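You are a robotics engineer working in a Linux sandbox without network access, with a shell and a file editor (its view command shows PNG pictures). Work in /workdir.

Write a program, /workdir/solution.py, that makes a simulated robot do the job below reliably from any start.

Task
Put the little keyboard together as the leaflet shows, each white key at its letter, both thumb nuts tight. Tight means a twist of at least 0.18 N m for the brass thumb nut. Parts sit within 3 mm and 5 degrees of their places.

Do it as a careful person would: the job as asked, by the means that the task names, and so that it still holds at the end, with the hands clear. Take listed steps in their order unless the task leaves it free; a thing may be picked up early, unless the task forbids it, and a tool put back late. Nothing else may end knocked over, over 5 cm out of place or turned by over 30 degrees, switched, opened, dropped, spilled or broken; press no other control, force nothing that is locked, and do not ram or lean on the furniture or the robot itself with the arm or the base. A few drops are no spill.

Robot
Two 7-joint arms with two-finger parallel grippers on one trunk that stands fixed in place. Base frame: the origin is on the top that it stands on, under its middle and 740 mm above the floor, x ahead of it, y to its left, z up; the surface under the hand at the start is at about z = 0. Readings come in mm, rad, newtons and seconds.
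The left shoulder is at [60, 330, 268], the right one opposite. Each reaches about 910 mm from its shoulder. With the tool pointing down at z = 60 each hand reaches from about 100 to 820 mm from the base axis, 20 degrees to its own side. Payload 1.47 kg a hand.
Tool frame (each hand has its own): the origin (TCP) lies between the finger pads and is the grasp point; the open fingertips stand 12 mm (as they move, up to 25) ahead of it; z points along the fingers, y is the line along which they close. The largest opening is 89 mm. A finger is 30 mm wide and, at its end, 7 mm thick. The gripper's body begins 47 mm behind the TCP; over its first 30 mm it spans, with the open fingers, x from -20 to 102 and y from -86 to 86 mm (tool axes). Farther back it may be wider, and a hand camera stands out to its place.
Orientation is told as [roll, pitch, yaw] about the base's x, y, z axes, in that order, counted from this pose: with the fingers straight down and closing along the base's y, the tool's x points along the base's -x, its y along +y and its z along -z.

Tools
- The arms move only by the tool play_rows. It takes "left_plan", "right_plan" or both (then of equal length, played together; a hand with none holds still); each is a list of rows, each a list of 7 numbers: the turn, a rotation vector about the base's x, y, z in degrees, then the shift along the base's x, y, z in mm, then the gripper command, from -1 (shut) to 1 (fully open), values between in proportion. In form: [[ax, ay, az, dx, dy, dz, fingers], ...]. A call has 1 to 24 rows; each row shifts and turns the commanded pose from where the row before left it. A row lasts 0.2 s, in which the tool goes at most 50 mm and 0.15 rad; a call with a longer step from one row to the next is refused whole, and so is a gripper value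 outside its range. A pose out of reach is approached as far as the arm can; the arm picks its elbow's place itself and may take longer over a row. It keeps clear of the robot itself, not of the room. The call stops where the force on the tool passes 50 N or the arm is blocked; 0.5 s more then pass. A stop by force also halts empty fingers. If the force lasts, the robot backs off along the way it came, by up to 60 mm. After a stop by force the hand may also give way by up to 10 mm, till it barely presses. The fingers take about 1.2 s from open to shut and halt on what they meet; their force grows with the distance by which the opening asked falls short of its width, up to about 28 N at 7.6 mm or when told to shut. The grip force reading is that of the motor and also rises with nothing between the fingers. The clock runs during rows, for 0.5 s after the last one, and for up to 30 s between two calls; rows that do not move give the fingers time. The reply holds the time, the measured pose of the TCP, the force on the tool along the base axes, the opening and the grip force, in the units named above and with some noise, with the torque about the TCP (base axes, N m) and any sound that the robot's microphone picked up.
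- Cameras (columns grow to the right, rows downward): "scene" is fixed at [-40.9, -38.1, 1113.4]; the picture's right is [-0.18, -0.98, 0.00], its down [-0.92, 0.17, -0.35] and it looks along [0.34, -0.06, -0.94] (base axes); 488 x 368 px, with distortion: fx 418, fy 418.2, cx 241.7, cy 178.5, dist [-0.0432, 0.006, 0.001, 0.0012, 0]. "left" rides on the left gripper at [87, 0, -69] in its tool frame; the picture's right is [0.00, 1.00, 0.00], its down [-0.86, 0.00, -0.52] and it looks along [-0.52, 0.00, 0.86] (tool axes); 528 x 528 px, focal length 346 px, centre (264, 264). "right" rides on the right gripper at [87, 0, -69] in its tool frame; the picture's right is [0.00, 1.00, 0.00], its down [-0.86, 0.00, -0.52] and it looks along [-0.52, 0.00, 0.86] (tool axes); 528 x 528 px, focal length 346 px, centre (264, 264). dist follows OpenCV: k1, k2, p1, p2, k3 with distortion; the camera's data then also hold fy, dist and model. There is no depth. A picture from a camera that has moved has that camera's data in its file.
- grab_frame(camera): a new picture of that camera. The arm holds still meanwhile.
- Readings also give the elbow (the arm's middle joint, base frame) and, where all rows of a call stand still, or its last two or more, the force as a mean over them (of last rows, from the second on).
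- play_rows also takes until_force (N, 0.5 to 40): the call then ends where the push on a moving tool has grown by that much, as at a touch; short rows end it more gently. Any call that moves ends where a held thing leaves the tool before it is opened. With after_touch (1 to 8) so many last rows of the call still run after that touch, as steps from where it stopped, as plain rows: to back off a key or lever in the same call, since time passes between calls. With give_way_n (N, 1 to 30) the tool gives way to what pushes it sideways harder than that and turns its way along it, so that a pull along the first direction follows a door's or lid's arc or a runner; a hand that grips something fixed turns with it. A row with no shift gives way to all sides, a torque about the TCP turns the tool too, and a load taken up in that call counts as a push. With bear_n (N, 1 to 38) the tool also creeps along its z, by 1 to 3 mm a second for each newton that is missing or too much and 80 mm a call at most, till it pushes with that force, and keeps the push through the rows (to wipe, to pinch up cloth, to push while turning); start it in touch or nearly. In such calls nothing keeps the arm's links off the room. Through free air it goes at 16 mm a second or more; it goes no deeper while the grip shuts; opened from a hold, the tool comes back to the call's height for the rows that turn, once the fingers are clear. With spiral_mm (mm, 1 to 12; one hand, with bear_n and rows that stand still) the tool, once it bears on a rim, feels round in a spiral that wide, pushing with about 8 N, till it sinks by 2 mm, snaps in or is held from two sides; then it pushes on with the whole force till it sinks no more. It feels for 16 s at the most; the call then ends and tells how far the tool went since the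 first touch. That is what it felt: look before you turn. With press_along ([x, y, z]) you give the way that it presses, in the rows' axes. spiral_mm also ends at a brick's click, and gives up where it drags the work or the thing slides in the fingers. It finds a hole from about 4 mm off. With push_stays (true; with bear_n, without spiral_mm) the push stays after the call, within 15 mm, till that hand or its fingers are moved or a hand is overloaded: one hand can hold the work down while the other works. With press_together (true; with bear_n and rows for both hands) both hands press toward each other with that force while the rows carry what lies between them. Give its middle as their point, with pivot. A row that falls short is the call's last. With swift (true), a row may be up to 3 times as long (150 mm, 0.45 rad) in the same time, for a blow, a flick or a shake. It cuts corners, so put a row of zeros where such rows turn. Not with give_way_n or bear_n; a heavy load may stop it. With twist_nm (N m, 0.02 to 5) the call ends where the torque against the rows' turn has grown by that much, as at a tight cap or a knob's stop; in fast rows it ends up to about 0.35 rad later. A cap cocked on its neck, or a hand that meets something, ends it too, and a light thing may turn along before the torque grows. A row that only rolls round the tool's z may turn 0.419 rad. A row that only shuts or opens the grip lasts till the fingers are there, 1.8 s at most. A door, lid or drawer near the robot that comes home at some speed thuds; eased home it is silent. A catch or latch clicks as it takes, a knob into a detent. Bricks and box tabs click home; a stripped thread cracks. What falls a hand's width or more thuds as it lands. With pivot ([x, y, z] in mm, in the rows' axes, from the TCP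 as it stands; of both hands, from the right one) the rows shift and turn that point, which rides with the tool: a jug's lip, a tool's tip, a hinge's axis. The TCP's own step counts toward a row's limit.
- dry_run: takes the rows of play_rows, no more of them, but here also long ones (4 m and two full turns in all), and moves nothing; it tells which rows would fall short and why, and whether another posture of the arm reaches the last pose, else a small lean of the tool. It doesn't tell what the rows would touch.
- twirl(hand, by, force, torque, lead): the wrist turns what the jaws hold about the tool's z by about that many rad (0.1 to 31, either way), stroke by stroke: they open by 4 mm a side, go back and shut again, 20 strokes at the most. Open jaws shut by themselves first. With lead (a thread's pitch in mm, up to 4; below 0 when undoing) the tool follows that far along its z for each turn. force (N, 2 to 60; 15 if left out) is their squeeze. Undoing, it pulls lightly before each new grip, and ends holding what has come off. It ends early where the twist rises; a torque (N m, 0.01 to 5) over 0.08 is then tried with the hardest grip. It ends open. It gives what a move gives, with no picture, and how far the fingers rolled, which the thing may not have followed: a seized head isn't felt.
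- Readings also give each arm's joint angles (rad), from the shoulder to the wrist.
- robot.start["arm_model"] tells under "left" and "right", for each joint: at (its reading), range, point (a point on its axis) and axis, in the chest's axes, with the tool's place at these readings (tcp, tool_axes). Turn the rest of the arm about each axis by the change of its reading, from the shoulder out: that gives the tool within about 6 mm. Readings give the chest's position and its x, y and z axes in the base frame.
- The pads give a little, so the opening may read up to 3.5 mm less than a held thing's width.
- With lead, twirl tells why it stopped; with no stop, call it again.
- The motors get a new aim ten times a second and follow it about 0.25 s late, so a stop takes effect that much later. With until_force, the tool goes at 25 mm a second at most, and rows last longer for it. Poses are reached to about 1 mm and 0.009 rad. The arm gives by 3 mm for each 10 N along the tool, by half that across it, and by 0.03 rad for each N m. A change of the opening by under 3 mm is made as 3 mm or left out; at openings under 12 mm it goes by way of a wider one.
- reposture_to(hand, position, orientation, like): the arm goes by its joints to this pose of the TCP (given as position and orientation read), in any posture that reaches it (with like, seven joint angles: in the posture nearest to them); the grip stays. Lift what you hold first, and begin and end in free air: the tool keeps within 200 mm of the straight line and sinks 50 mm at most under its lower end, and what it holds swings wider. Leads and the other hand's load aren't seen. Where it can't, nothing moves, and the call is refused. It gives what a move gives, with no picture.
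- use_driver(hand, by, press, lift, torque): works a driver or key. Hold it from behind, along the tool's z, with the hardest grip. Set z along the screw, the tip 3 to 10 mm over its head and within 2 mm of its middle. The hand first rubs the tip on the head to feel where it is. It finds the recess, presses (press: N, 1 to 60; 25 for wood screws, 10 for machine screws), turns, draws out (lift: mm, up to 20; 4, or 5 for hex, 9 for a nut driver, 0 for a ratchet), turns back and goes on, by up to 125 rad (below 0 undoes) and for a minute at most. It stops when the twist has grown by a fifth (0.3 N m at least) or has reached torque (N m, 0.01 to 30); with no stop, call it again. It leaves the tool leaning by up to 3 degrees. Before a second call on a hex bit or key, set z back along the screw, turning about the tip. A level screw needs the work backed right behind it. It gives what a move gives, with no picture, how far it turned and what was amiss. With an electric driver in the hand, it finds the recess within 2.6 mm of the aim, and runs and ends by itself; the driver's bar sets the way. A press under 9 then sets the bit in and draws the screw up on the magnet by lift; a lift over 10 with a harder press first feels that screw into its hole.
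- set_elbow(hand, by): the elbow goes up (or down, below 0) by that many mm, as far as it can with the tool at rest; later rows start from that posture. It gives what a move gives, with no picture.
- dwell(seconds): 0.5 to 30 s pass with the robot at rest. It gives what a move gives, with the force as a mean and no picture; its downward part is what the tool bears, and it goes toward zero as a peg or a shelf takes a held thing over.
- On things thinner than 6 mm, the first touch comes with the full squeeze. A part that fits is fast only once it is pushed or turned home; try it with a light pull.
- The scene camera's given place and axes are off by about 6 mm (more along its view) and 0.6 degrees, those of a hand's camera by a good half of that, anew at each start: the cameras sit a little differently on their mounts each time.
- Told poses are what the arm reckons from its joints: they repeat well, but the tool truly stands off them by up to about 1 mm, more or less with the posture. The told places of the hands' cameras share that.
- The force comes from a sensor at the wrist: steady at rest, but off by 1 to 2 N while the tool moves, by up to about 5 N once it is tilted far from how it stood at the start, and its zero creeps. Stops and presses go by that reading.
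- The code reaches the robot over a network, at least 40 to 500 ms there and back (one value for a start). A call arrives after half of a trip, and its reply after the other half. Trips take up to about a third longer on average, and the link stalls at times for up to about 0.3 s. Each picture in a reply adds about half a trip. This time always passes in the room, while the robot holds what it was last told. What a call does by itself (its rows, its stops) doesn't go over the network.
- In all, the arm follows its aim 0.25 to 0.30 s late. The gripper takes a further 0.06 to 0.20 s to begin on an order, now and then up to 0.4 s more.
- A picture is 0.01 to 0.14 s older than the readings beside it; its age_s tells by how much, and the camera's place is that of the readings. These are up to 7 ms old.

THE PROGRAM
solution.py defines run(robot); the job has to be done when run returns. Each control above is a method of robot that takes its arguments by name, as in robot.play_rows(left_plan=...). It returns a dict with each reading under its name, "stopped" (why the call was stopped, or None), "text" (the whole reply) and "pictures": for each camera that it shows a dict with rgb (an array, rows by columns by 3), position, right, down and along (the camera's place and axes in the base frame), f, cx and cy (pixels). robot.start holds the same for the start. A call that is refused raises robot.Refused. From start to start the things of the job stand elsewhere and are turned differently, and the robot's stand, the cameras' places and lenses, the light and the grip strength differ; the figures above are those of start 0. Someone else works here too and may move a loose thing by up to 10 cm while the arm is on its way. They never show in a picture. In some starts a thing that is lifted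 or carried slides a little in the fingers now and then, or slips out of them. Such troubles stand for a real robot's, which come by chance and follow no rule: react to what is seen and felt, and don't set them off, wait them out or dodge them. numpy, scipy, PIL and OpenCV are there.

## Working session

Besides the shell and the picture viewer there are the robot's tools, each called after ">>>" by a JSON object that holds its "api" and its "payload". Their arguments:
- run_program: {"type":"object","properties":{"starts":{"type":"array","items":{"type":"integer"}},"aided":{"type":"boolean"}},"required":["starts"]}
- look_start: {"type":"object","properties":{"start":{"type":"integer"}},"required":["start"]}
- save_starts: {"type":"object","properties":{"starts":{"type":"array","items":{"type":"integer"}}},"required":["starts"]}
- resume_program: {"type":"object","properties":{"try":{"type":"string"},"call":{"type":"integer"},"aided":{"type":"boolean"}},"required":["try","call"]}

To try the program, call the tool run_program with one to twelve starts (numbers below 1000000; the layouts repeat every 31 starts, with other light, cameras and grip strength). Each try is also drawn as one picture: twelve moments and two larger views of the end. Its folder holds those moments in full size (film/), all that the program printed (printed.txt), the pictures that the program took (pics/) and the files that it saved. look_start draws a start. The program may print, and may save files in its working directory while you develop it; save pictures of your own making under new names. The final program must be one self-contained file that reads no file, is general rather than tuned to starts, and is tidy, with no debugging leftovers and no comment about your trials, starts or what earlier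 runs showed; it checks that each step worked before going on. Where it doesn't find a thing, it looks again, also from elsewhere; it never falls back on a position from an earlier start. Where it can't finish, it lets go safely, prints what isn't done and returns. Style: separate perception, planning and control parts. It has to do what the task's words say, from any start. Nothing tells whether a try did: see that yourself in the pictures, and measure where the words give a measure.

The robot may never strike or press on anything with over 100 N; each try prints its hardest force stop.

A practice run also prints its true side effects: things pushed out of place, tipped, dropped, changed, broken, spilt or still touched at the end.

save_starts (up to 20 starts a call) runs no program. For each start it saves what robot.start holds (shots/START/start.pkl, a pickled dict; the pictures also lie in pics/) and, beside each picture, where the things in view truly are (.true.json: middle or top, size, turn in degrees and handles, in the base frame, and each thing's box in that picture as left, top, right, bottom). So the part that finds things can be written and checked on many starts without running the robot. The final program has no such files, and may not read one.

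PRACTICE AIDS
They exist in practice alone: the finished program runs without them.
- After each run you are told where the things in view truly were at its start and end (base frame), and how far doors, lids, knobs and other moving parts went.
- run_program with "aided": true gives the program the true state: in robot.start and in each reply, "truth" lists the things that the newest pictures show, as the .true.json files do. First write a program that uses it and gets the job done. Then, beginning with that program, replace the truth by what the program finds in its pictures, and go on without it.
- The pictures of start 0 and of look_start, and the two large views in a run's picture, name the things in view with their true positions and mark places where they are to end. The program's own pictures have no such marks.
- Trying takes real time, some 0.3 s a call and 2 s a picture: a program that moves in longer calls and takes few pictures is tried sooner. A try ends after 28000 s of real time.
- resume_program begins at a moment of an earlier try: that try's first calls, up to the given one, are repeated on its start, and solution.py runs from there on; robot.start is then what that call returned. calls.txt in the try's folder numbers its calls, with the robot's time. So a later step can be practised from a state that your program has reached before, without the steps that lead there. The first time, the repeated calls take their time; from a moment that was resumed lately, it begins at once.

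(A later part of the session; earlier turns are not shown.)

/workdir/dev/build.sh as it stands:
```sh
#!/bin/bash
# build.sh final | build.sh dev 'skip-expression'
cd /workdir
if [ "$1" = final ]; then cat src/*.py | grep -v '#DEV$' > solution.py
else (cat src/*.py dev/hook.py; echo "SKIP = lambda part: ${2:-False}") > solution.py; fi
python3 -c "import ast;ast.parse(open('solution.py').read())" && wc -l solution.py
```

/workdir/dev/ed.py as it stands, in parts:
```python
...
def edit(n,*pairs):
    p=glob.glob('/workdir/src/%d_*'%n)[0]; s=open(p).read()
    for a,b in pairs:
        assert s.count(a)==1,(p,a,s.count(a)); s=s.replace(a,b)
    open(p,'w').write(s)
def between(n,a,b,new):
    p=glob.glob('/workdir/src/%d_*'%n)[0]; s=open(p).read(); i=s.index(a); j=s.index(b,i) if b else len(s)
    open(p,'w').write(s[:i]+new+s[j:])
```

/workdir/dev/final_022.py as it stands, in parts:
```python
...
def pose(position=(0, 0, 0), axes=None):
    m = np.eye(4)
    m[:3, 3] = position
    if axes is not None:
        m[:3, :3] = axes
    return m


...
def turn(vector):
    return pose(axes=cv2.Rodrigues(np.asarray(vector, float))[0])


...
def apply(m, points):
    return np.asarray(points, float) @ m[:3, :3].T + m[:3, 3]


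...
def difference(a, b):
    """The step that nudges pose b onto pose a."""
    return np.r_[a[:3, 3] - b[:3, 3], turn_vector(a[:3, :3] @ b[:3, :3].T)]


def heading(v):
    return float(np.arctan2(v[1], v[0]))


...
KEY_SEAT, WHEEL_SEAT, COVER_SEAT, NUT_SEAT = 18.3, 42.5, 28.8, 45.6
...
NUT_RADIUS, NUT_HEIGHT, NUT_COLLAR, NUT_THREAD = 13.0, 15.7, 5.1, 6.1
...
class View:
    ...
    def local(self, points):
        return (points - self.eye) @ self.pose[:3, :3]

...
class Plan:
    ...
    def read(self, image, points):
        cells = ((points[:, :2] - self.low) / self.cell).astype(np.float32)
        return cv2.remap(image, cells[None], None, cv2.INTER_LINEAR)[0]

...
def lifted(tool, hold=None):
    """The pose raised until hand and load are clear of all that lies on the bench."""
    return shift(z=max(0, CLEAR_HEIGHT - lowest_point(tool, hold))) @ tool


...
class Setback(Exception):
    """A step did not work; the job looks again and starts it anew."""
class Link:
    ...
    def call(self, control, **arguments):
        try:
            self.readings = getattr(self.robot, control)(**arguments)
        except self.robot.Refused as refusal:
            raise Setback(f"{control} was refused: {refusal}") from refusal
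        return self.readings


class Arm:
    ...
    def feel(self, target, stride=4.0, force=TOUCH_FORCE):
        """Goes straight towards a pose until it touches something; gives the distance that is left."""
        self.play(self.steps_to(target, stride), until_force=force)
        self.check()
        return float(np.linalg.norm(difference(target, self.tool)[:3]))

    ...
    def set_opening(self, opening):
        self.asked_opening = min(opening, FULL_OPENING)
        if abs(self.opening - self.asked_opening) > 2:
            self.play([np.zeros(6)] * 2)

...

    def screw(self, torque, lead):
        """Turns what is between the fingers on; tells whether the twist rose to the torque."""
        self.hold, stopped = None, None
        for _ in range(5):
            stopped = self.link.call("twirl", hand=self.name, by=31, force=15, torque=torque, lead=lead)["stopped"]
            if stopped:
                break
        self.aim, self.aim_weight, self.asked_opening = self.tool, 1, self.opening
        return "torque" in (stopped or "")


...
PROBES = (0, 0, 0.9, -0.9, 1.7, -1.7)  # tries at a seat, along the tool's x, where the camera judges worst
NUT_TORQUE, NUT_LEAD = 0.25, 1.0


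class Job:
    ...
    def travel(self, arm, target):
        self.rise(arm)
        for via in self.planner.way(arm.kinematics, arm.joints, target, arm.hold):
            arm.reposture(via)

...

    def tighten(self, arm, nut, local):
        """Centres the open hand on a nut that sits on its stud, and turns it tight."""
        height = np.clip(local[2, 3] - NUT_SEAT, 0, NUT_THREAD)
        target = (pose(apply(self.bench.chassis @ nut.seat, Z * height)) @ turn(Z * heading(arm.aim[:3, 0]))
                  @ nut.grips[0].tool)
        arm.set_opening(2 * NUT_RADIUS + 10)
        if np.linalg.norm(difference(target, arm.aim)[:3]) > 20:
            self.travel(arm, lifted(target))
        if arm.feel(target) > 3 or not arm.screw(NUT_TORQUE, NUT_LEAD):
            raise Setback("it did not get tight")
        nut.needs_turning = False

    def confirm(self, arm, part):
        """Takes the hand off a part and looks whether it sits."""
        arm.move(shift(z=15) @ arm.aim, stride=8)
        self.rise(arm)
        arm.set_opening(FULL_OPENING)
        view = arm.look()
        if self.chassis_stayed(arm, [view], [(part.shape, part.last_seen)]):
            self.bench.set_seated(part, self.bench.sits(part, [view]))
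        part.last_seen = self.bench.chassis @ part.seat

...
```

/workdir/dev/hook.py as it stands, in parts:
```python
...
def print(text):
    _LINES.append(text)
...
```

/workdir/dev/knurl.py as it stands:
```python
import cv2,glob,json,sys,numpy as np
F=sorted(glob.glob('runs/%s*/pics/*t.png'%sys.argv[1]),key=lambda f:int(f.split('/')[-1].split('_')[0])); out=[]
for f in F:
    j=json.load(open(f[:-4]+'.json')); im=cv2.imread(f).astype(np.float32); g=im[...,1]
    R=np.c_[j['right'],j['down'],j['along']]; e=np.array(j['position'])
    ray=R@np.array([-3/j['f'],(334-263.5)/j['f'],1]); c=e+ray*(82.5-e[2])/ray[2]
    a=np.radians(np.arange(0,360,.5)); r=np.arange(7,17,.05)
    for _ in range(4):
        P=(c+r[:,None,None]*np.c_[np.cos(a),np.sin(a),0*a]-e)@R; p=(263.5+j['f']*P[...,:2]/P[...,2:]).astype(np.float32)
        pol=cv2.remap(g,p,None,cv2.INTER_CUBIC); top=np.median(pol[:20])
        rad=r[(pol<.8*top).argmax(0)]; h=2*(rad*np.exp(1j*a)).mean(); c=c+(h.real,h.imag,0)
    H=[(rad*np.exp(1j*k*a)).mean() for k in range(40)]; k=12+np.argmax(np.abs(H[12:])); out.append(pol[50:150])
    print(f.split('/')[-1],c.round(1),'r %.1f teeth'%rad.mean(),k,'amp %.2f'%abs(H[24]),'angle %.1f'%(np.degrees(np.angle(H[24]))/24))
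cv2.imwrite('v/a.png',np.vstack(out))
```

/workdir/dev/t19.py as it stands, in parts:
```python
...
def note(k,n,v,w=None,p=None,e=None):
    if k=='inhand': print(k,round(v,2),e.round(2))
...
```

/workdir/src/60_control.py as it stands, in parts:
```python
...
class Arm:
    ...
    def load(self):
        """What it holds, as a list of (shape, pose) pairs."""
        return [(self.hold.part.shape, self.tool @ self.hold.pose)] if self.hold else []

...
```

View /workdir/v/a.png

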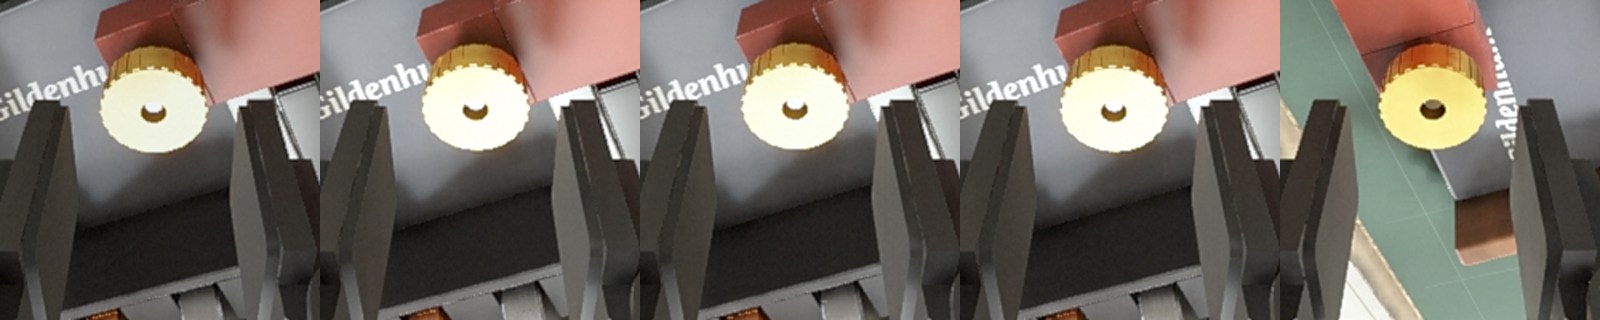

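```bash
cd /workdir; sed -i 's/(334-263.5)/(float(sys.argv[2])-263.5)/' dev/knurl.py; python3 dev/knurl.py 026 309 2>/dev/null; python3 - <<'EOF'
import json,glob
for f in sorted(glob.glob('runs/026*/pics/*t.json'))[:1]+sorted(glob.glob('runs/025*/pics/*t.json'))[:1]: print(json.load(open(f))['position'])
EOF
```

```text
508_right.png [525.2 119.4  82.5] r 11.6 teeth 24 amp 0.10 angle -5.6
515_right.png [525.3 119.2  82.5] r 11.7 teeth 24 amp 0.11 angle -6.3
522_right.png [525.4 119.5  82.5] r 11.6 teeth 24 amp 0.11 angle -6.9
529_right.png [525.6 119.6  82.5] r 11.6 teeth 24 amp 0.10 angle -7.0
533_right.png [515.1 113.3  82.5] r 11.5 teeth 24 amp 0.05 angle 7.0
[593.5, 85.7, 178.9]
[593.9, 86.0, 163.8]
```

```bash
cd /workdir; sed -i 's/82\.5/72.3/' dev/knurl.py; python3 dev/knurl.py 026 309 2>/dev/null
cat > solution.py <<'EOF'
import numpy as np
def run(robot):
    op=2*36/88.9-1
    def rows(r,**k): return robot.play_rows(right_plan=r,**k)
    def pic():
        rows([[0,0,0,0,0,10.5,op]]*2); robot.grab_frame(camera='right'); return rows([[0,0,0,0,0,-10.5,op]]*2)
    def stroke(deg,n):
        z=rows([[0,0,deg*n/4,0,0,0,op]]*4)['right_torque'][2]
        rows([[0,0,0,0,0,0,-1]]*2)
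        r=rows([[0,0,-deg,0,0,0,-1]]*n,twist_nm=0.36)
        print('stroke',deg,n,r['stopped'],z,r['right_torque'],r['right_contact_force'],r['right_position'],r['right_orientation'],r['right_opening'])
        rows([[0,0,0,0,0,0,op]]*2)
    r=rows([[0,0,0,0,0,-3,op]]*2,until_force=5); print(r['stopped'],r['right_position'])
    pic()
    r=robot.twirl(hand='right',by=1.5,force=15,torque=0.25,lead=1)
    print(r['stopped'],'|',r['text'][-40:],r['right_position'],r['right_orientation']); pic()
    stroke(2,8); pic()
    stroke(2,8); pic()
EOF
```

```text
508_right.png [518.  123.   72.3] r 12.8 teeth 24 amp 0.11 angle -5.6
515_right.png [518.1 122.7  72.3] r 12.9 teeth 24 amp 0.13 angle -6.3
522_right.png [518.3 122.9  72.3] r 12.9 teeth 24 amp 0.12 angle -6.9
529_right.png [518.4 123.1  72.3] r 12.8 teeth 24 amp 0.12 angle -7.0
533_right.png [518.2 121.1  72.3] r 12.8 teeth 24 amp 0.06 angle 7.0
```

>>> {"api": "resume_program", "payload": {"try": "022_start256", "call": 456, "aided": true}}

```text
start 256: the program ran to its end; ended at 923 s after 22 calls; force stops 0; side effects: none; picture: runs/027_start256/film.png
truly, at the start (base frame, mm): keyboard chassis middle [445.0, 50.0, 40.0], turned -90.0 degrees; low c white key middle [501.0, 389.0, 20.0], turned -88.0 degrees; d white key middle [321.0, 333.0, 20.0], turned -92.0 degrees; e white key middle [501.0, 277.0, 20.0], turned -89.0 degrees; f white key middle [254.0, 488.0, 21.0], turned -133.0 degrees; g white key middle [321.0, 277.0, 20.0], turned -88.0 degrees; a white key middle [501.0, 333.0, 20.0], turned -92.0 degrees; b white key middle [321.0, 389.0, 20.0], turned -89.0 degrees; high c white key middle [441.0, 492.0, 20.0], turned 16.0 degrees; black key middle [523.0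, -170.0, 26.0], turned -85.0 degrees; black key middle [493.0, -210.0, 26.0], turned -91.0 degrees; black key middle [472.0, -265.0, 26.0], turned -87.0 degrees; black key middle [493.0, -300.0, 26.0], turned -92.0 degrees; black key middle [539.0, -376.0, 26.0], turned 21.0 degrees; pitch wheel middle [300.0, -312.0, 36.0], turned -168.0 degrees; hinge cover middle [198.0, 11.0, 17.0], turned -173.0 degrees
truly, at the end (base frame, mm): keyboard chassis middle [446.0, 50.0, 40.0], turned -90.0 degrees; low c white key middle [449.0, 99.0, 38.0], turned -90.0 degrees; d white key middle [449.0, 75.0, 38.0], turned -90.0 degrees; e white key middle [449.0, 52.0, 38.0], turned -90.0 degrees; f white key middle [448.0, 28.0, 38.0], turned -91.0 degrees; g white key middle [448.0, 5.0, 38.0], turned -90.0 degrees; a white key middle [448.0, -19.0, 38.0], turned -90.0 degrees; b white key middle [448.0, -43.0, 38.0], turned -90.0 degrees; high c white key middle [449.0, -66.0, 38.0], turned -90.0 degrees; black key middle [473.0, 61.0, 44.0], turned -90.0 degrees; black key middle [473.0, 89.0, 44.0], turned -90.0 degrees; black key middle [473.0, -8.0, 44.0], turned -90.0 degrees; black key middle [472.0, -34.0, 44.0], turned -90.0 degrees; black key middle [472.0, 20.0, 44.0], turned -90.0 degrees; pitch wheel middle [406.0, 182.0, 53.0], turned -90.0 degrees; modulation wheel middle [407.0, 146.0, 53.0], turned 90.0 degrees
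None [515.5, 121.8, 87.3]
the twist at the wrist rose to the torque asked for | t the wrist rose to the torque asked for [515.7, 122.6, 87.2] [-0.01, 0.007, 2.715]
stroke 2 8 None -0.02 [-0.02, -0.03, 0.26] [-0.1, 3.3, 0.0] [515.4, 122.9, 87.2] [-0.011, 0.004, 2.726] 25.3
stroke 2 8 None -0.01 [0.06, -0.07, 0.25] [0.4, 3.4, 0.0] [515.4, 123.0, 87.2] [-0.01, 0.005, 2.723] 25.3
```

```bash
cd /workdir; cp dev/final_022.py solution.py; R=$(ls runs | tail -1); echo $R; python3 dev/knurl.py ${R%%_*} 309 2>/dev/null; grep -h -B3 -A1 "twirl the" runs/021_start1154/notes.txt | cut -c1-200 | head -24
```

```text
027_start256
509_right.png [518.1 122.6  72.3] r 12.8 teeth 24 amp 0.11 angle -5.7
513_right.png [518.6 122.7  72.3] r 12.8 teeth 24 amp 0.11 angle -6.0
520_right.png [518.8 122.7  72.3] r 12.8 teeth 24 amp 0.12 angle -6.5
527_right.png [518.8 122.7  72.3] r 12.8 teeth 24 amp 0.12 angle -6.9
```

```bash
cd /workdir; grep -h -E "twirl|down thumb" runs/021_start1154/notes.txt runs/019_start1093/notes.txt runs/013_start19*/notes.txt | cut -c1-220 | head -40; cat dev/hook.py
```

```text
  #543 p153 down thumb nut 1 0.00 [514.0, 223.0, 93.4] yaw -0.1 tilt 179.8 d [0.2, -0.0, 6.0] [-2, -1, 0]
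  #548 p154 twirl None 38.50 [514.5, 223.0, 91.1] yaw -170.5 tilt 179.3
  #549 p154 twirl None 38.50 [515.1, 223.5, 88.8] yaw -170.6 tilt 178.8
  #550 p154 twirl the twist at the wrist rose to the torque asked for 38.50 [514.7, 223.3, 88.0] yaw -11.0 tilt 178.7
  #573 p160 down thumb nut 2 0.00 [514.5, 8.9, 93.7] yaw 29.8 tilt 179.8 d [0.0, -0.8, 6.0] [0, -2, 2]
  #578 p161 twirl None 38.50 [514.4, 8.6, 90.4] yaw -150.5 tilt 179.2
  #579 p161 twirl None 38.50 [514.3, 9.0, 88.0] yaw -150.6 tilt 179.5
  #580 p161 twirl the twist at the wrist rose to the torque asked for 38.50 [514.2, 9.0, 87.5] yaw 5.1 tilt 179.3
  #532 p155 down thumb nut 1 0.00 [513.4, -176.9, 92.8] yaw 30.1 tilt 179.9 d [1.1, -0.6, 6.5] [-1, -4, 3]
  #537 p156 twirl None 38.30 [514.3, -176.8, 87.8] yaw -140.3 tilt 179.7
  #538 p156 twirl None 38.10 [514.0, -176.8, 83.7] yaw -140.5 tilt 179.5
  #539 p156 twirl the twist at the wrist rose to the torque asked for 38.30 [513.7, -176.8, 81.9] yaw 11.0 tilt 179.9
  #561 p162 down thumb nut 2 0.00 [513.8, -390.8, 93.1] yaw -0.3 tilt 179.8 d [0.8, -1.7, 6.5] [1, 0, -3]
  #566 p163 twirl None 38.30 [513.4, -391.2, 88.6] yaw -160.6 tilt 179.1
  #567 p163 twirl None 38.30 [514.5, -391.0, 86.5] yaw -170.7 tilt 179.4
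  #568 p163 twirl the twist at the wrist rose to the torque asked for 38.30 [514.0, -390.8, 85.3] yaw -16.9 tilt 179.2
  #485 p142 down thumb nut 1 0.00 [400.7, -98.5, 92.9] yaw 22.6 tilt 179.7 d [-0.0, 0.2, 6.7] [-5, -1, -1]
  #490 p143 twirl None 38.90 [400.6, -98.3, 90.5] yaw -117.4 tilt 178.9
  #491 p143 twirl None 39.20 [400.0, -99.0, 87.6] yaw -118.2 tilt 178.7
  #492 p143 twirl the twist at the wrist rose to the torque asked for 38.30 [400.5, -98.1, 86.3] yaw 55.9 tilt 178.7
  #534 p153 down thumb nut 2 0.00 [427.9, 113.9, 93.6] yaw 52.7 tilt 179.6 d [0.2, 0.2, 6.6] [1, 5, 0]
  #539 p154 twirl None 38.90 [428.0, 113.3, 89.2] yaw -137.6 tilt 179.5
  #540 p154 twirl None 38.90 [428.1, 113.3, 86.6] yaw -138.1 tilt 179.4
  #541 p154 twirl the twist at the wrist rose to the torque asked for 39.70 [427.3, 113.5, 86.2] yaw 21.2 tilt 179.8
  #541 p155 down thumb nut 1 0.00 [515.5, 272.6, 92.8] yaw 0.2 tilt 179.7 d [0.4, -0.7, 6.4] [1, 1, 4]
  #546 p156 twirl None 38.40 [515.1, 272.3, 89.6] yaw -170.6 tilt 179.3
  #547 p156 twirl None 38.40 [515.8, 272.3, 87.6] yaw -170.9 tilt 179.3
  #548 p156 twirl the twist at the wrist rose to the torque asked for 38.40 [515.6, 272.4, 87.4] yaw -10.0 tilt 179.5
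  #571 p162 down thumb nut 2 0.00 [515.0, 58.4, 93.1] yaw 29.6 tilt 179.7 d [0.4, -0.4, 6.1] [-2, 7, -4]
  #576 p163 twirl None 38.40 [514.6, 58.1, 91.5] yaw -140.8 tilt 179.0
  #577 p163 twirl None 38.40 [515.6, 58.3, 89.9] yaw -141.5 tilt 178.4
  #578 p163 twirl the twist at the wrist rose to the torque asked for 38.40 [515.7, 58.7, 89.2] yaw 17.1 tilt 178.8
  #466 p141 down thumb nut 1 0.00 [464.9, -26.7, 95.2] yaw 30.4 tilt 179.7 d [-0.3, -1.6, 5.0] [5, -7, 4]
  #471 p142 twirl None 38.80 [465.2, -26.9, 88.8] yaw -160.1 tilt 179.0
  #472 p142 twirl None 38.80 [465.5, -27.0, 86.3] yaw -160.7 tilt 178.6
  #473 p142 twirl the twist at the wrist rose to the torque asked for 38.80 [465.5, -26.8, 85.5] yaw -96.7 tilt 178.9
  #495 p148 down thumb nut 2 0.00 [464.2, -240.9, 95.1] yaw 0.1 tilt 179.6 d [0.5, -0.8, 7.4] [-2, 3, 0]
  #500 p149 twirl None 38.40 [464.2, -240.8, 91.5] yaw -140.3 tilt 179.4
  #501 p149 twirl None 38.40 [464.5, -240.9, 88.0] yaw -141.2 tilt 179.9
  #502 p149 twirl the twist at the wrist rose to the torque asked for 38.40 [465.1, -240.6, 87.2] yaw 41.5 tilt 179.9


# ---- development only ----
import pickle as _pickle, time as _time, traceback as _tb
_LOG, _NOTES, _PIC, _LINES, _print = [], [], [0], [], print
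def print(text):
    _LINES.append(text)
def note(kind, name, value, where=None, part=None, extra=None):
    _NOTES.append((kind, name, value, where, extra, _PIC[0], len(_LOG)))
    s = "" if where is None else "%s yaw %.1f tilt %.1f" % ((apply(where, part.shape.middle) if part else where[:3, 3]).round(1).tolist(), np.degrees(heading(where[:3, 0])), np.degrees(np.arccos(np.clip(where[2, 2], -1, 1))))
    if extra is not None: s += " d %s %s" % (extra[:3].round(1).tolist(), (extra[3:] * 1000).round().astype(int).tolist())
    print("  #%d p%d %s %s %.2f %s" % (len(_LOG), _PIC[0], kind, name, value, s))
def skip(part):
    return SKIP(part)
class _Recorder:
    def __init__(self, robot):
        self._robot, self.start, self.Refused = robot, robot.start, robot.Refused
    def __getattr__(self, control):
        def call(**arguments):
            try:
                reply = getattr(self._robot, control)(**arguments)
            except self.Refused as e:
                _LOG.append((control, arguments, str(e))); raise
            kept = dict(reply)
            kept["pictures"] = {k: {**p, "rgb": cv2.imencode(".png", np.asarray(p["rgb"], np.uint8))[1]} for k, p in (reply.get("pictures") or {}).items()}
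            _PIC[0] += len(kept["pictures"]); _LOG.append((control, arguments, kept))
            if reply["stopped"]: print("  #%d stopped: %s" % (len(_LOG), reply["stopped"][:70]))
            return reply
        return call
_run = run
def run(robot):
    t = _time.time(), _time.process_time()
    try:
        _run(_Recorder(robot))
    except Exception:
        print("Traceback " + _tb.format_exc()[-850:])
    _pickle.dump(({k: v for k, v in robot.start.items() if k != "pictures"}, _LOG, _NOTES), open("log.pkl", "wb"))
    open("notes.txt", "w").write("\n".join(_LINES) + "\n")
    _print("\n".join(l[:900 if "Traceback" in l else 110] for l in dict.fromkeys(_LINES) if not l.startswith("  #")))
    _print("calls %d pics %d real %.0f cpu %.0f" % (len(_LOG), _PIC[0], _time.time() - t[0], _time.process_time() - t[1]))
```

```bash
cd /workdir; cmp solution.py dev/final_022.py && echo restored; python3 - <<'EOF'
import pickle,glob
for d in ['runs/021_start1154','runs/019_start1093']:
    s,L,N=pickle.load(open(d+'/log.pkl','rb'))
    for c,a,r in L:
        if c=='twirl': print({k:v for k,v in r.items() if not k.startswith(('left','right','chest','text','pict'))})
EOF
cat dev/ed.py; grep -n "def heading" -A4 src/10_geometry.py; grep -n "def lifted" -A6 src/50_planning.py
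```

```text
restored
import glob
def edit(n,*pairs):
    p=glob.glob('/workdir/src/%d_*'%n)[0]; s=open(p).read()
    for a,b in pairs:
        assert s.count(a)==1,(p,a,s.count(a)); s=s.replace(a,b)
    open(p,'w').write(s)
def between(n,a,b,new):
    p=glob.glob('/workdir/src/%d_*'%n)[0]; s=open(p).read(); i=s.index(a); j=s.index(b,i) if b else len(s)
    open(p,'w').write(s[:i]+new+s[j:])
66:def heading(v):
67-    return float(np.arctan2(v[1], v[0]))
68-
69-
70-def wrap(angle):
42:def lifted(tool, hold=None):
43-    """The pose raised until hand and load are clear of all that lies on the bench."""
44-    return shift(z=max(0, CLEAR_HEIGHT - lowest_point(tool, hold))) @ tool
45-
46-
47-def overview_pose(x, y, height=420.0):
48-    """The tool's pose that has the camera look straight down from a place."""
```

```bash
cd /workdir; python3 - <<'EOF'
import pickle,glob,collections
for d in ['runs/021_start1154','runs/019_start1093']:
    s,L,N=pickle.load(open(d+'/log.pkl','rb'))
    print(collections.Counter(l[0] for l in L))
    for c,a,r in L:
        if 'lead' in a: print(c,{k:v for k,v in r.items() if not k.startswith(('left','right','chest','text','pict'))})
EOF
grep -c twirl runs/021_start1154/calls.txt
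```

```text
Counter({'play_rows': 486, 'grab_frame': 336, 'reposture_to': 316})
Counter({'play_rows': 376, 'grab_frame': 308, 'reposture_to': 292})
0
```

```bash
cd /workdir; python3 - <<'EOF'
import pickle,glob
for d in sorted(glob.glob('runs/013_*')+glob.glob('runs/015_*')):
    try: s,L,N=pickle.load(open(d+'/log.pkl','rb'))
    except Exception as e: continue
    T=[r for c,a,r in L if c=='twirl']
    print(d[-4:],[(round(r.get('fingers rolled',-99),1),r.get('strokes'),round(r[a['hand']+'_position'][2],1)) for c,a,r in L if c=='twirl'])
print({k:v for k,v in T[-1].items() if not k.startswith(('left','right','chest','text','pict'))})
EOF
```

```text
t187 [(18.7, 7, 89.4), (16.4, 6, 86.9), (2.3, 3, 86.2), (18.9, 7, 91.0), (15.7, 6, 88.3), (3.2, 4, 87.8)]
t190 [(18.7, 7, 91.1), (15.7, 6, 88.8), (3.2, 4, 88.0), (18.9, 7, 90.4), (15.7, 6, 88.0), (3.2, 4, 87.5)]
t191 [(18.7, 7, 87.8), (15.7, 6, 83.7), (3.2, 4, 81.9), (18.5, 7, 88.6), (15.9, 6, 86.5), (3.2, 4, 85.3)]
t195 [(18.2, 7, 90.5), (15.7, 6, 87.6), (4.1, 4, 86.3), (19.0, 7, 89.2), (15.7, 6, 86.6), (3.2, 4, 86.2)]
t196 [(18.7, 7, 89.6), (15.7, 6, 87.6), (3.2, 4, 87.4), (18.7, 7, 91.5), (15.7, 6, 89.9), (3.2, 4, 89.2)]
t198 [(19.0, 7, 88.8), (15.7, 6, 86.3), (2.3, 3, 85.5), (18.2, 7, 91.5), (15.7, 6, 88.0), (4.1, 4, 87.2)]
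t201 [(18.5, 7, 91.3), (15.7, 6, 89.2), (3.4, 4, 89.3), (19.0, 7, 90.8), (15.7, 6, 88.7), (3.2, 4, 88.6)]
t204 []
t207 [(18.7, 7, 87.4), (16.4, 6, 87.4), (2.3, 3, 87.0), (19.0, 7, 87.7), (15.7, 6, 85.9), (9.5, 6, 85.5)]
t209 [(19.0, 7, 90.8), (15.7, 6, 88.0), (3.2, 4, 87.7), (18.3, 7, 89.9), (15.7, 6, 86.3), (3.6, 4, 86.1)]
t211 [(18.7, 7, 87.9), (15.7, 6, 85.3), (3.4, 4, 83.2), (19.4, 7, 90.9), (15.7, 6, 89.5), (2.3, 3, 89.6)]
t214 [(18.7, 7, 88.3), (15.7, 6, 85.4), (3.6, 4, 84.9), (19.0, 7, 89.7), (15.7, 6, 87.5), (4.2, 6, 86.8)]
1024 [(18.7, 7, 90.1), (16.4, 6, 88.5), (2.3, 3, 89.0)]
1027 [(18.7, 7, 91.5), (15.7, 6, 87.9), (2.9, 3, 87.2)]
1031 [(18.5, 7, 91.2), (15.5, 6, 87.9), (3.6, 4, 87.6)]
1035 [(19.0, 7, 90.5), (15.7, 6, 89.6), (3.0, 4, 89.5)]
1037 [(19.0, 7, 89.3), (15.7, 6, 86.4), (2.3, 3, 85.3)]
1041 []
1044 [(18.7, 7, 89.4), (16.4, 6, 88.3), (2.3, 3, 87.6)]
1046 [(19.0, 7, 92.5), (15.7, 6, 89.9), (3.2, 4, 89.4)]
{'stopped': 'the twist at the wrist rose to the torque asked for', 't': 1251.7, 'fingers rolled': 3.176, 'strokes': 4, 'truth': [{'name': 'keyboard chassis', 'centre': [445.0, -150.0, 40.0], 'size': [334.0, 186.0, 58.0], 'yaw': -90.0, 'tilt': 0, 'foot_top_z': [11.0, 69.0]}, {'name': 'low c white key', 'centre': [448.0, -102.0, 38.0], 'size': [22.0, 149.0, 18.0], 'yaw': -90.0, 'tilt': 0, 'foot_top_z': [29.0, 47.0]}, {'name': 'd white key', 'centre': [447.0, -125.0, 38.0], 'size': [22.0, 149.0, 18.0], 'yaw': -90.0, 'tilt': 0, 'foot_top_z': [29.0, 47.0]}, {'name': 'e white key', 'centre': [447.0, -149.0, 38.0], 'size': [22.0, 149.0, 18.0], 'yaw': -90.0, 'tilt': 0, 'foot_top_z': [29.0, 47.0]}, {'name': 'f white key', 'centre': [448.0, -172.0, 38.0], 'size': [23.0, 149.0, 18.0], 'yaw': -90.0, 'tilt': 0, 'foot_top_z': [29.0, 47.0]}, {'name': 'g white key',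 'centre': [448.0, -196.0, 38.0], 'size': [22.0, 149.0, 18.0], 'yaw': -90.0, 'tilt': 0, 'foot_top_z': [29.0, 47.0]}, {'name': 'a white key', 'centre': [447.0, -220.0, 38.0], 'size': [22.0, 149.0, 18.0], 'yaw': -90.0, 'tilt': 0, 'foot_top_z': [29.0, 47.0]}, {'name': 'b white key', 'centre': [447.0, -243.0, 38.0], 'size': [23.0, 149.0, 18.0], 'yaw': -90.0, 'tilt': 0, 'foot_top_z': [29.0, 47.0]}, {'name': 'high c white key', 'centre': [447.0, -267.0, 38.0], 'size': [23.0, 149.0, 18.0], 'yaw': -90.0, 'tilt': 0, 'foot_top_z': [29.0, 47.0]}, {'name': 'black key', 'centre': [471.0, -207.0, 44.0], 'size': [12.0, 102.0, 30.0], 'yaw': -90.0, 'tilt': 0, 'foot_top_z': [29.0, 59.0]}, {'name': 'black key', 'centre': [472.0, -181.0, 44.0], 'size': [12.0, 102.0, 30.0], 'yaw': -90.0, 'tilt': 0, 'foot_top_z': [29.0, 59.0]}, {'name': 'black key', 'centre': [471.0, -111.0, 44.0], 'size': [12.0, 102.0, 30.0], 'yaw': -90.0, 'tilt': 0, 'foot_top_z': [29.0, 59.0]}, {'name': 'black key', 'centre': [470.0, -139.0, 44.0], 'size': [12.0, 102.0, 30.0], 'yaw': -90.0, 'tilt': 0, 'foot_top_z': [29.0, 59.0]}, {'name': 'black key', 'centre': [471.0, -234.0, 44.0], 'size': [12.0, 102.0, 30.0], 'yaw': -91.0, 'tilt': 0, 'foot_top_z': [29.0, 59.0]}, {'name': 'pitch wheel', 'centre': [406.0, -19.0, 53.0], 'size': [30.0, 49.0, 49.0], 'yaw': 90.0, 'tilt': 113, 'foot_top_z': [21.0, 85.0]}, {'name': 'modulation wheel', 'centre': [406.0, -54.0, 53.0], 'size': [30.0, 49.0, 49.0], 'yaw': 90.0, 'tilt': 0, 'foot_top_z': [28.0, 78.0]}]}
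```

```bash
cd /workdir; grep -n "class Grip" -A22 src/20_kit.py; python3 - <<'EOF'
import pickle,glob
for d in sorted(glob.glob('runs/013_*'))[:6]:
    s,L,N=pickle.load(open(d+'/log.pkl','rb'))
    out=[]
    for i,(c,a,r) in enumerate(L):
        if c=='twirl':
            h=a['hand']
            if L[i-1][0]!='twirl': out.append('|%.2f e%d'%(L[i-1][2][h+'_joint angles'][6],L[i-1][2][h+'_elbow'][2]))
            out.append('%.2f e%d'%(r[h+'_joint angles'][6],r[h+'_elbow'][2]))
    print(d[-3:],' '.join(out))
print(s['arm_model']['right'].keys() if hasattr(s['arm_model']['right'],'keys') else '', str(s['arm_model']['right'])[-420:])
EOF
```

```text
172:class Grip:
173-    """A way to hold a part: a point of it between the pads, where the fingers point, and the camera's side.
174-
175-    on_pad: where that point lies on the pads, in tool axes from the middle of their end
176-    """
177-
178-    def __init__(self, point, along, camera_side, width, cost=0.0, lean=0.0, on_pad=(0, 0, 0), seats=False):
179-        axes = np.c_[camera_side, np.cross(along, camera_side), along]
180-        self.tool = pose(point, axes) @ turn(Y * lean) @ inverse(pose(on_pad + Z * fingertip(width)))
181-        self.along, self.width, self.cost, self.seats = along, round(width, 1), cost + abs(lean), seats
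182-        self.firm = not any(on_pad)
183-
184-
185-def spare_grips(tips, along, across, width, cost=0.5):
186-    """Grips that serve to move a part or to turn it over, though not to seat it."""
187-    return [Grip(tips - 12 * abs(np.sin(lean)) * along, along, side * across, width, cost, lean)
188-            for side in (1, -1) for lean in (0, -0.18, 0.18, -0.35, 0.35, -0.7, 0.7)]
189-
190-
191-def nips(edge, along, across, width, bites):
192-    """Grips on just the edge of a part, by the pads' ends or corners, to get it out of a cramped place."""
193-    ways = [(0, 0)] + [(way * lean, -way * 10.5) for way in (1, -1) for lean in (0, 0.35, 0.78)]
194-    return [Grip(edge, along, side * across, width, 0.6 + 8 / bite + abs(aside) / 50, lean, (aside, 0, -bite))
187 |0.22 e546 -2.65 e544 -3.06 e523 -1.98 e538 |0.14 e504 3.06 e497 3.06 e494 0.34 e502
190 |0.23 e546 -2.66 e544 -2.68 e545 0.04 e545 |0.14 e505 3.06 e498 3.06 e497 0.57 e503
191 |-0.19 e541 2.72 e540 2.72 e540 0.17 e538 |-0.10 e549 2.61 e545 2.76 e546 0.14 e545
195 |0.20 e558 2.66 e560 2.68 e559 -0.35 e559 |-0.04 e499 3.06 e488 3.06 e490 0.54 e498
196 |0.12 e548 -2.78 e546 -2.77 e546 -0.03 e547 |0.20 e487 3.00 e477 3.02 e477 0.47 e481
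198 |0.12 e532 3.05 e510 3.06 e511 2.08 e523 |0.22 e559 2.68 e558 2.68 e558 -0.50 e558
dict_keys(['at', 'range', 'point', 'axis', 'slides', 'tcp', 'tool_axes']) 91.2], [366.1, -235.7, 291.2], [423.4, -185.5, 194.3]], 'axis': [[0.0, 0.0, 1.0], [-0.9916, 0.1291, 0.0], [-0.0622, -0.4782, 0.876], [-0.5711, 0.7369, 0.3617], [0.7421, 0.6518, -0.1562], [-0.6601, 0.7512, -0.0017], [0.0023, -0.0002, -1.0]], 'slides': [False, False, False, False, False, False, False], 'tcp': [423.8, -185.6, 44.5], 'tool_axes': [[-1.0, 0.0006, -0.0023], [0.0006, 1.0, -0.0002], [0.0023, -0.0002, -1.0]]}
```

```bash
cd /workdir; cp -r src dev/src_022; python3 - <<'EOF'
exec(open('dev/ed.py').read())
between(60,'    def screw(self',None,'''    def screw(self, torque, lead):
        """Turns on what is between the fingers; gives the way made along the thread, and whether the torque was met."""
        reply = self.link.call("twirl", hand=self.name, by=31, force=15, torque=torque, lead=lead)
        self.aim, self.aim_weight, self.asked_opening = self.tool, 1, self.opening
        stopped = reply["stopped"]
        note("twirl", stopped, reply.get("fingers rolled", -99), self.tool)  #DEV
        if stopped and "torque" not in stopped:
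            raise Setback(f"the turning stopped: {stopped}")
        return lead * reply["fingers rolled"] / (2 * np.pi), bool(stopped)
''')
between(70,'    def tighten(self','    def confirm(self','''    def tighten(self, arm, nut, local):
        """Turns a nut down its stud, centring the hand anew for each twirl, till two running have met the torque."""
        height, met = np.clip(local[2, 3] - NUT_SEAT, 0, NUT_THREAD), False
        arm.set_opening(2 * NUT_RADIUS + 10)
        for torque in NUT_TORQUES:
            target = (pose(apply(self.bench.chassis @ nut.seat, Z * height)) @ turn(Z * heading(arm.aim[:3, 0]))
                      @ nut.grips[0].tool)
            if np.linalg.norm(difference(target, arm.aim)[:3]) > 20:
                self.travel(arm, lifted(target))
            if arm.feel(target) > 3:
                break
            way, tight = arm.screw(torque, NUT_LEAD)
            if met and tight:
                nut.needs_turning = False
                return
            height, met = max(height - way, 0), tight
        raise Setback("it did not get tight")

''')
edit(70,('NUT_TORQUE, NUT_LEAD = 0.25, 1.0\n','NUT_LEAD = 1.0\nNUT_TORQUES = (0.25,) * 5 + (0.2,) * 2  # twirl by twirl; the last ones ask less, for fingers that slip sooner\n'))
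EOF
dev/build.sh final; awk 'length>120' solution.py; diff solution.py dev/final_022.py | head -70; cp solution.py dev/final_028.py
```

```text
2170 solution.py
1768,1769c1768,1773
<         """Turns on what is between the fingers; gives the way made along the thread, and whether the torque was met."""
<         reply = self.link.call("twirl", hand=self.name, by=31, force=15, torque=torque, lead=lead)
---
>         """Turns what is between the fingers on; tells whether the twist rose to the torque."""
>         self.hold, stopped = None, None
>         for _ in range(5):
>             stopped = self.link.call("twirl", hand=self.name, by=31, force=15, torque=torque, lead=lead)["stopped"]
>             if stopped:
>                 break
1771,1774c1775
<         stopped = reply["stopped"]
<         if stopped and "torque" not in stopped:
<             raise Setback(f"the turning stopped: {stopped}")
<         return lead * reply["fingers rolled"] / (2 * np.pi), bool(stopped)
---
>         return "torque" in (stopped or "")
1784,1785c1785
< NUT_LEAD = 1.0
< NUT_TORQUES = (0.25,) * 5 + (0.2,) * 2  # twirl by twirl; the last ones ask less, for fingers that slip sooner
---
> NUT_TORQUE, NUT_LEAD = 0.25, 1.0
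2061,2062c2061,2064
<         """Turns a nut down its stud, centring the hand anew for each twirl, till two running have met the torque."""
<         height, met = np.clip(local[2, 3] - NUT_SEAT, 0, NUT_THREAD), False
---
>         """Centres the open hand on a nut that sits on its stud, and turns it tight."""
>         height = np.clip(local[2, 3] - NUT_SEAT, 0, NUT_THREAD)
>         target = (pose(apply(self.bench.chassis @ nut.seat, Z * height)) @ turn(Z * heading(arm.aim[:3, 0]))
>                   @ nut.grips[0].tool)
2064,2076c2066,2070
<         for torque in NUT_TORQUES:
<             target = (pose(apply(self.bench.chassis @ nut.seat, Z * height)) @ turn(Z * heading(arm.aim[:3, 0]))
<                       @ nut.grips[0].tool)
<             if np.linalg.norm(difference(target, arm.aim)[:3]) > 20:
<                 self.travel(arm, lifted(target))
<             if arm.feel(target) > 3:
<                 break
<             way, tight = arm.screw(torque, NUT_LEAD)
<             if met and tight:
<                 nut.needs_turning = False
<                 return
<             height, met = max(height - way, 0), tight
<         raise Setback("it did not get tight")
---
>         if np.linalg.norm(difference(target, arm.aim)[:3]) > 20:
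>             self.travel(arm, lifted(target))
>         if arm.feel(target) > 3 or not arm.screw(NUT_TORQUE, NUT_LEAD):
>             raise Setback("it did not get tight")
>         nut.needs_turning = False
```

```bash
cd /workdir; cmp solution.py dev/final_028.py && echo "final_028 in place"; ls runs | tail -2
```

```text
final_028 in place
026_start256
027_start256
```

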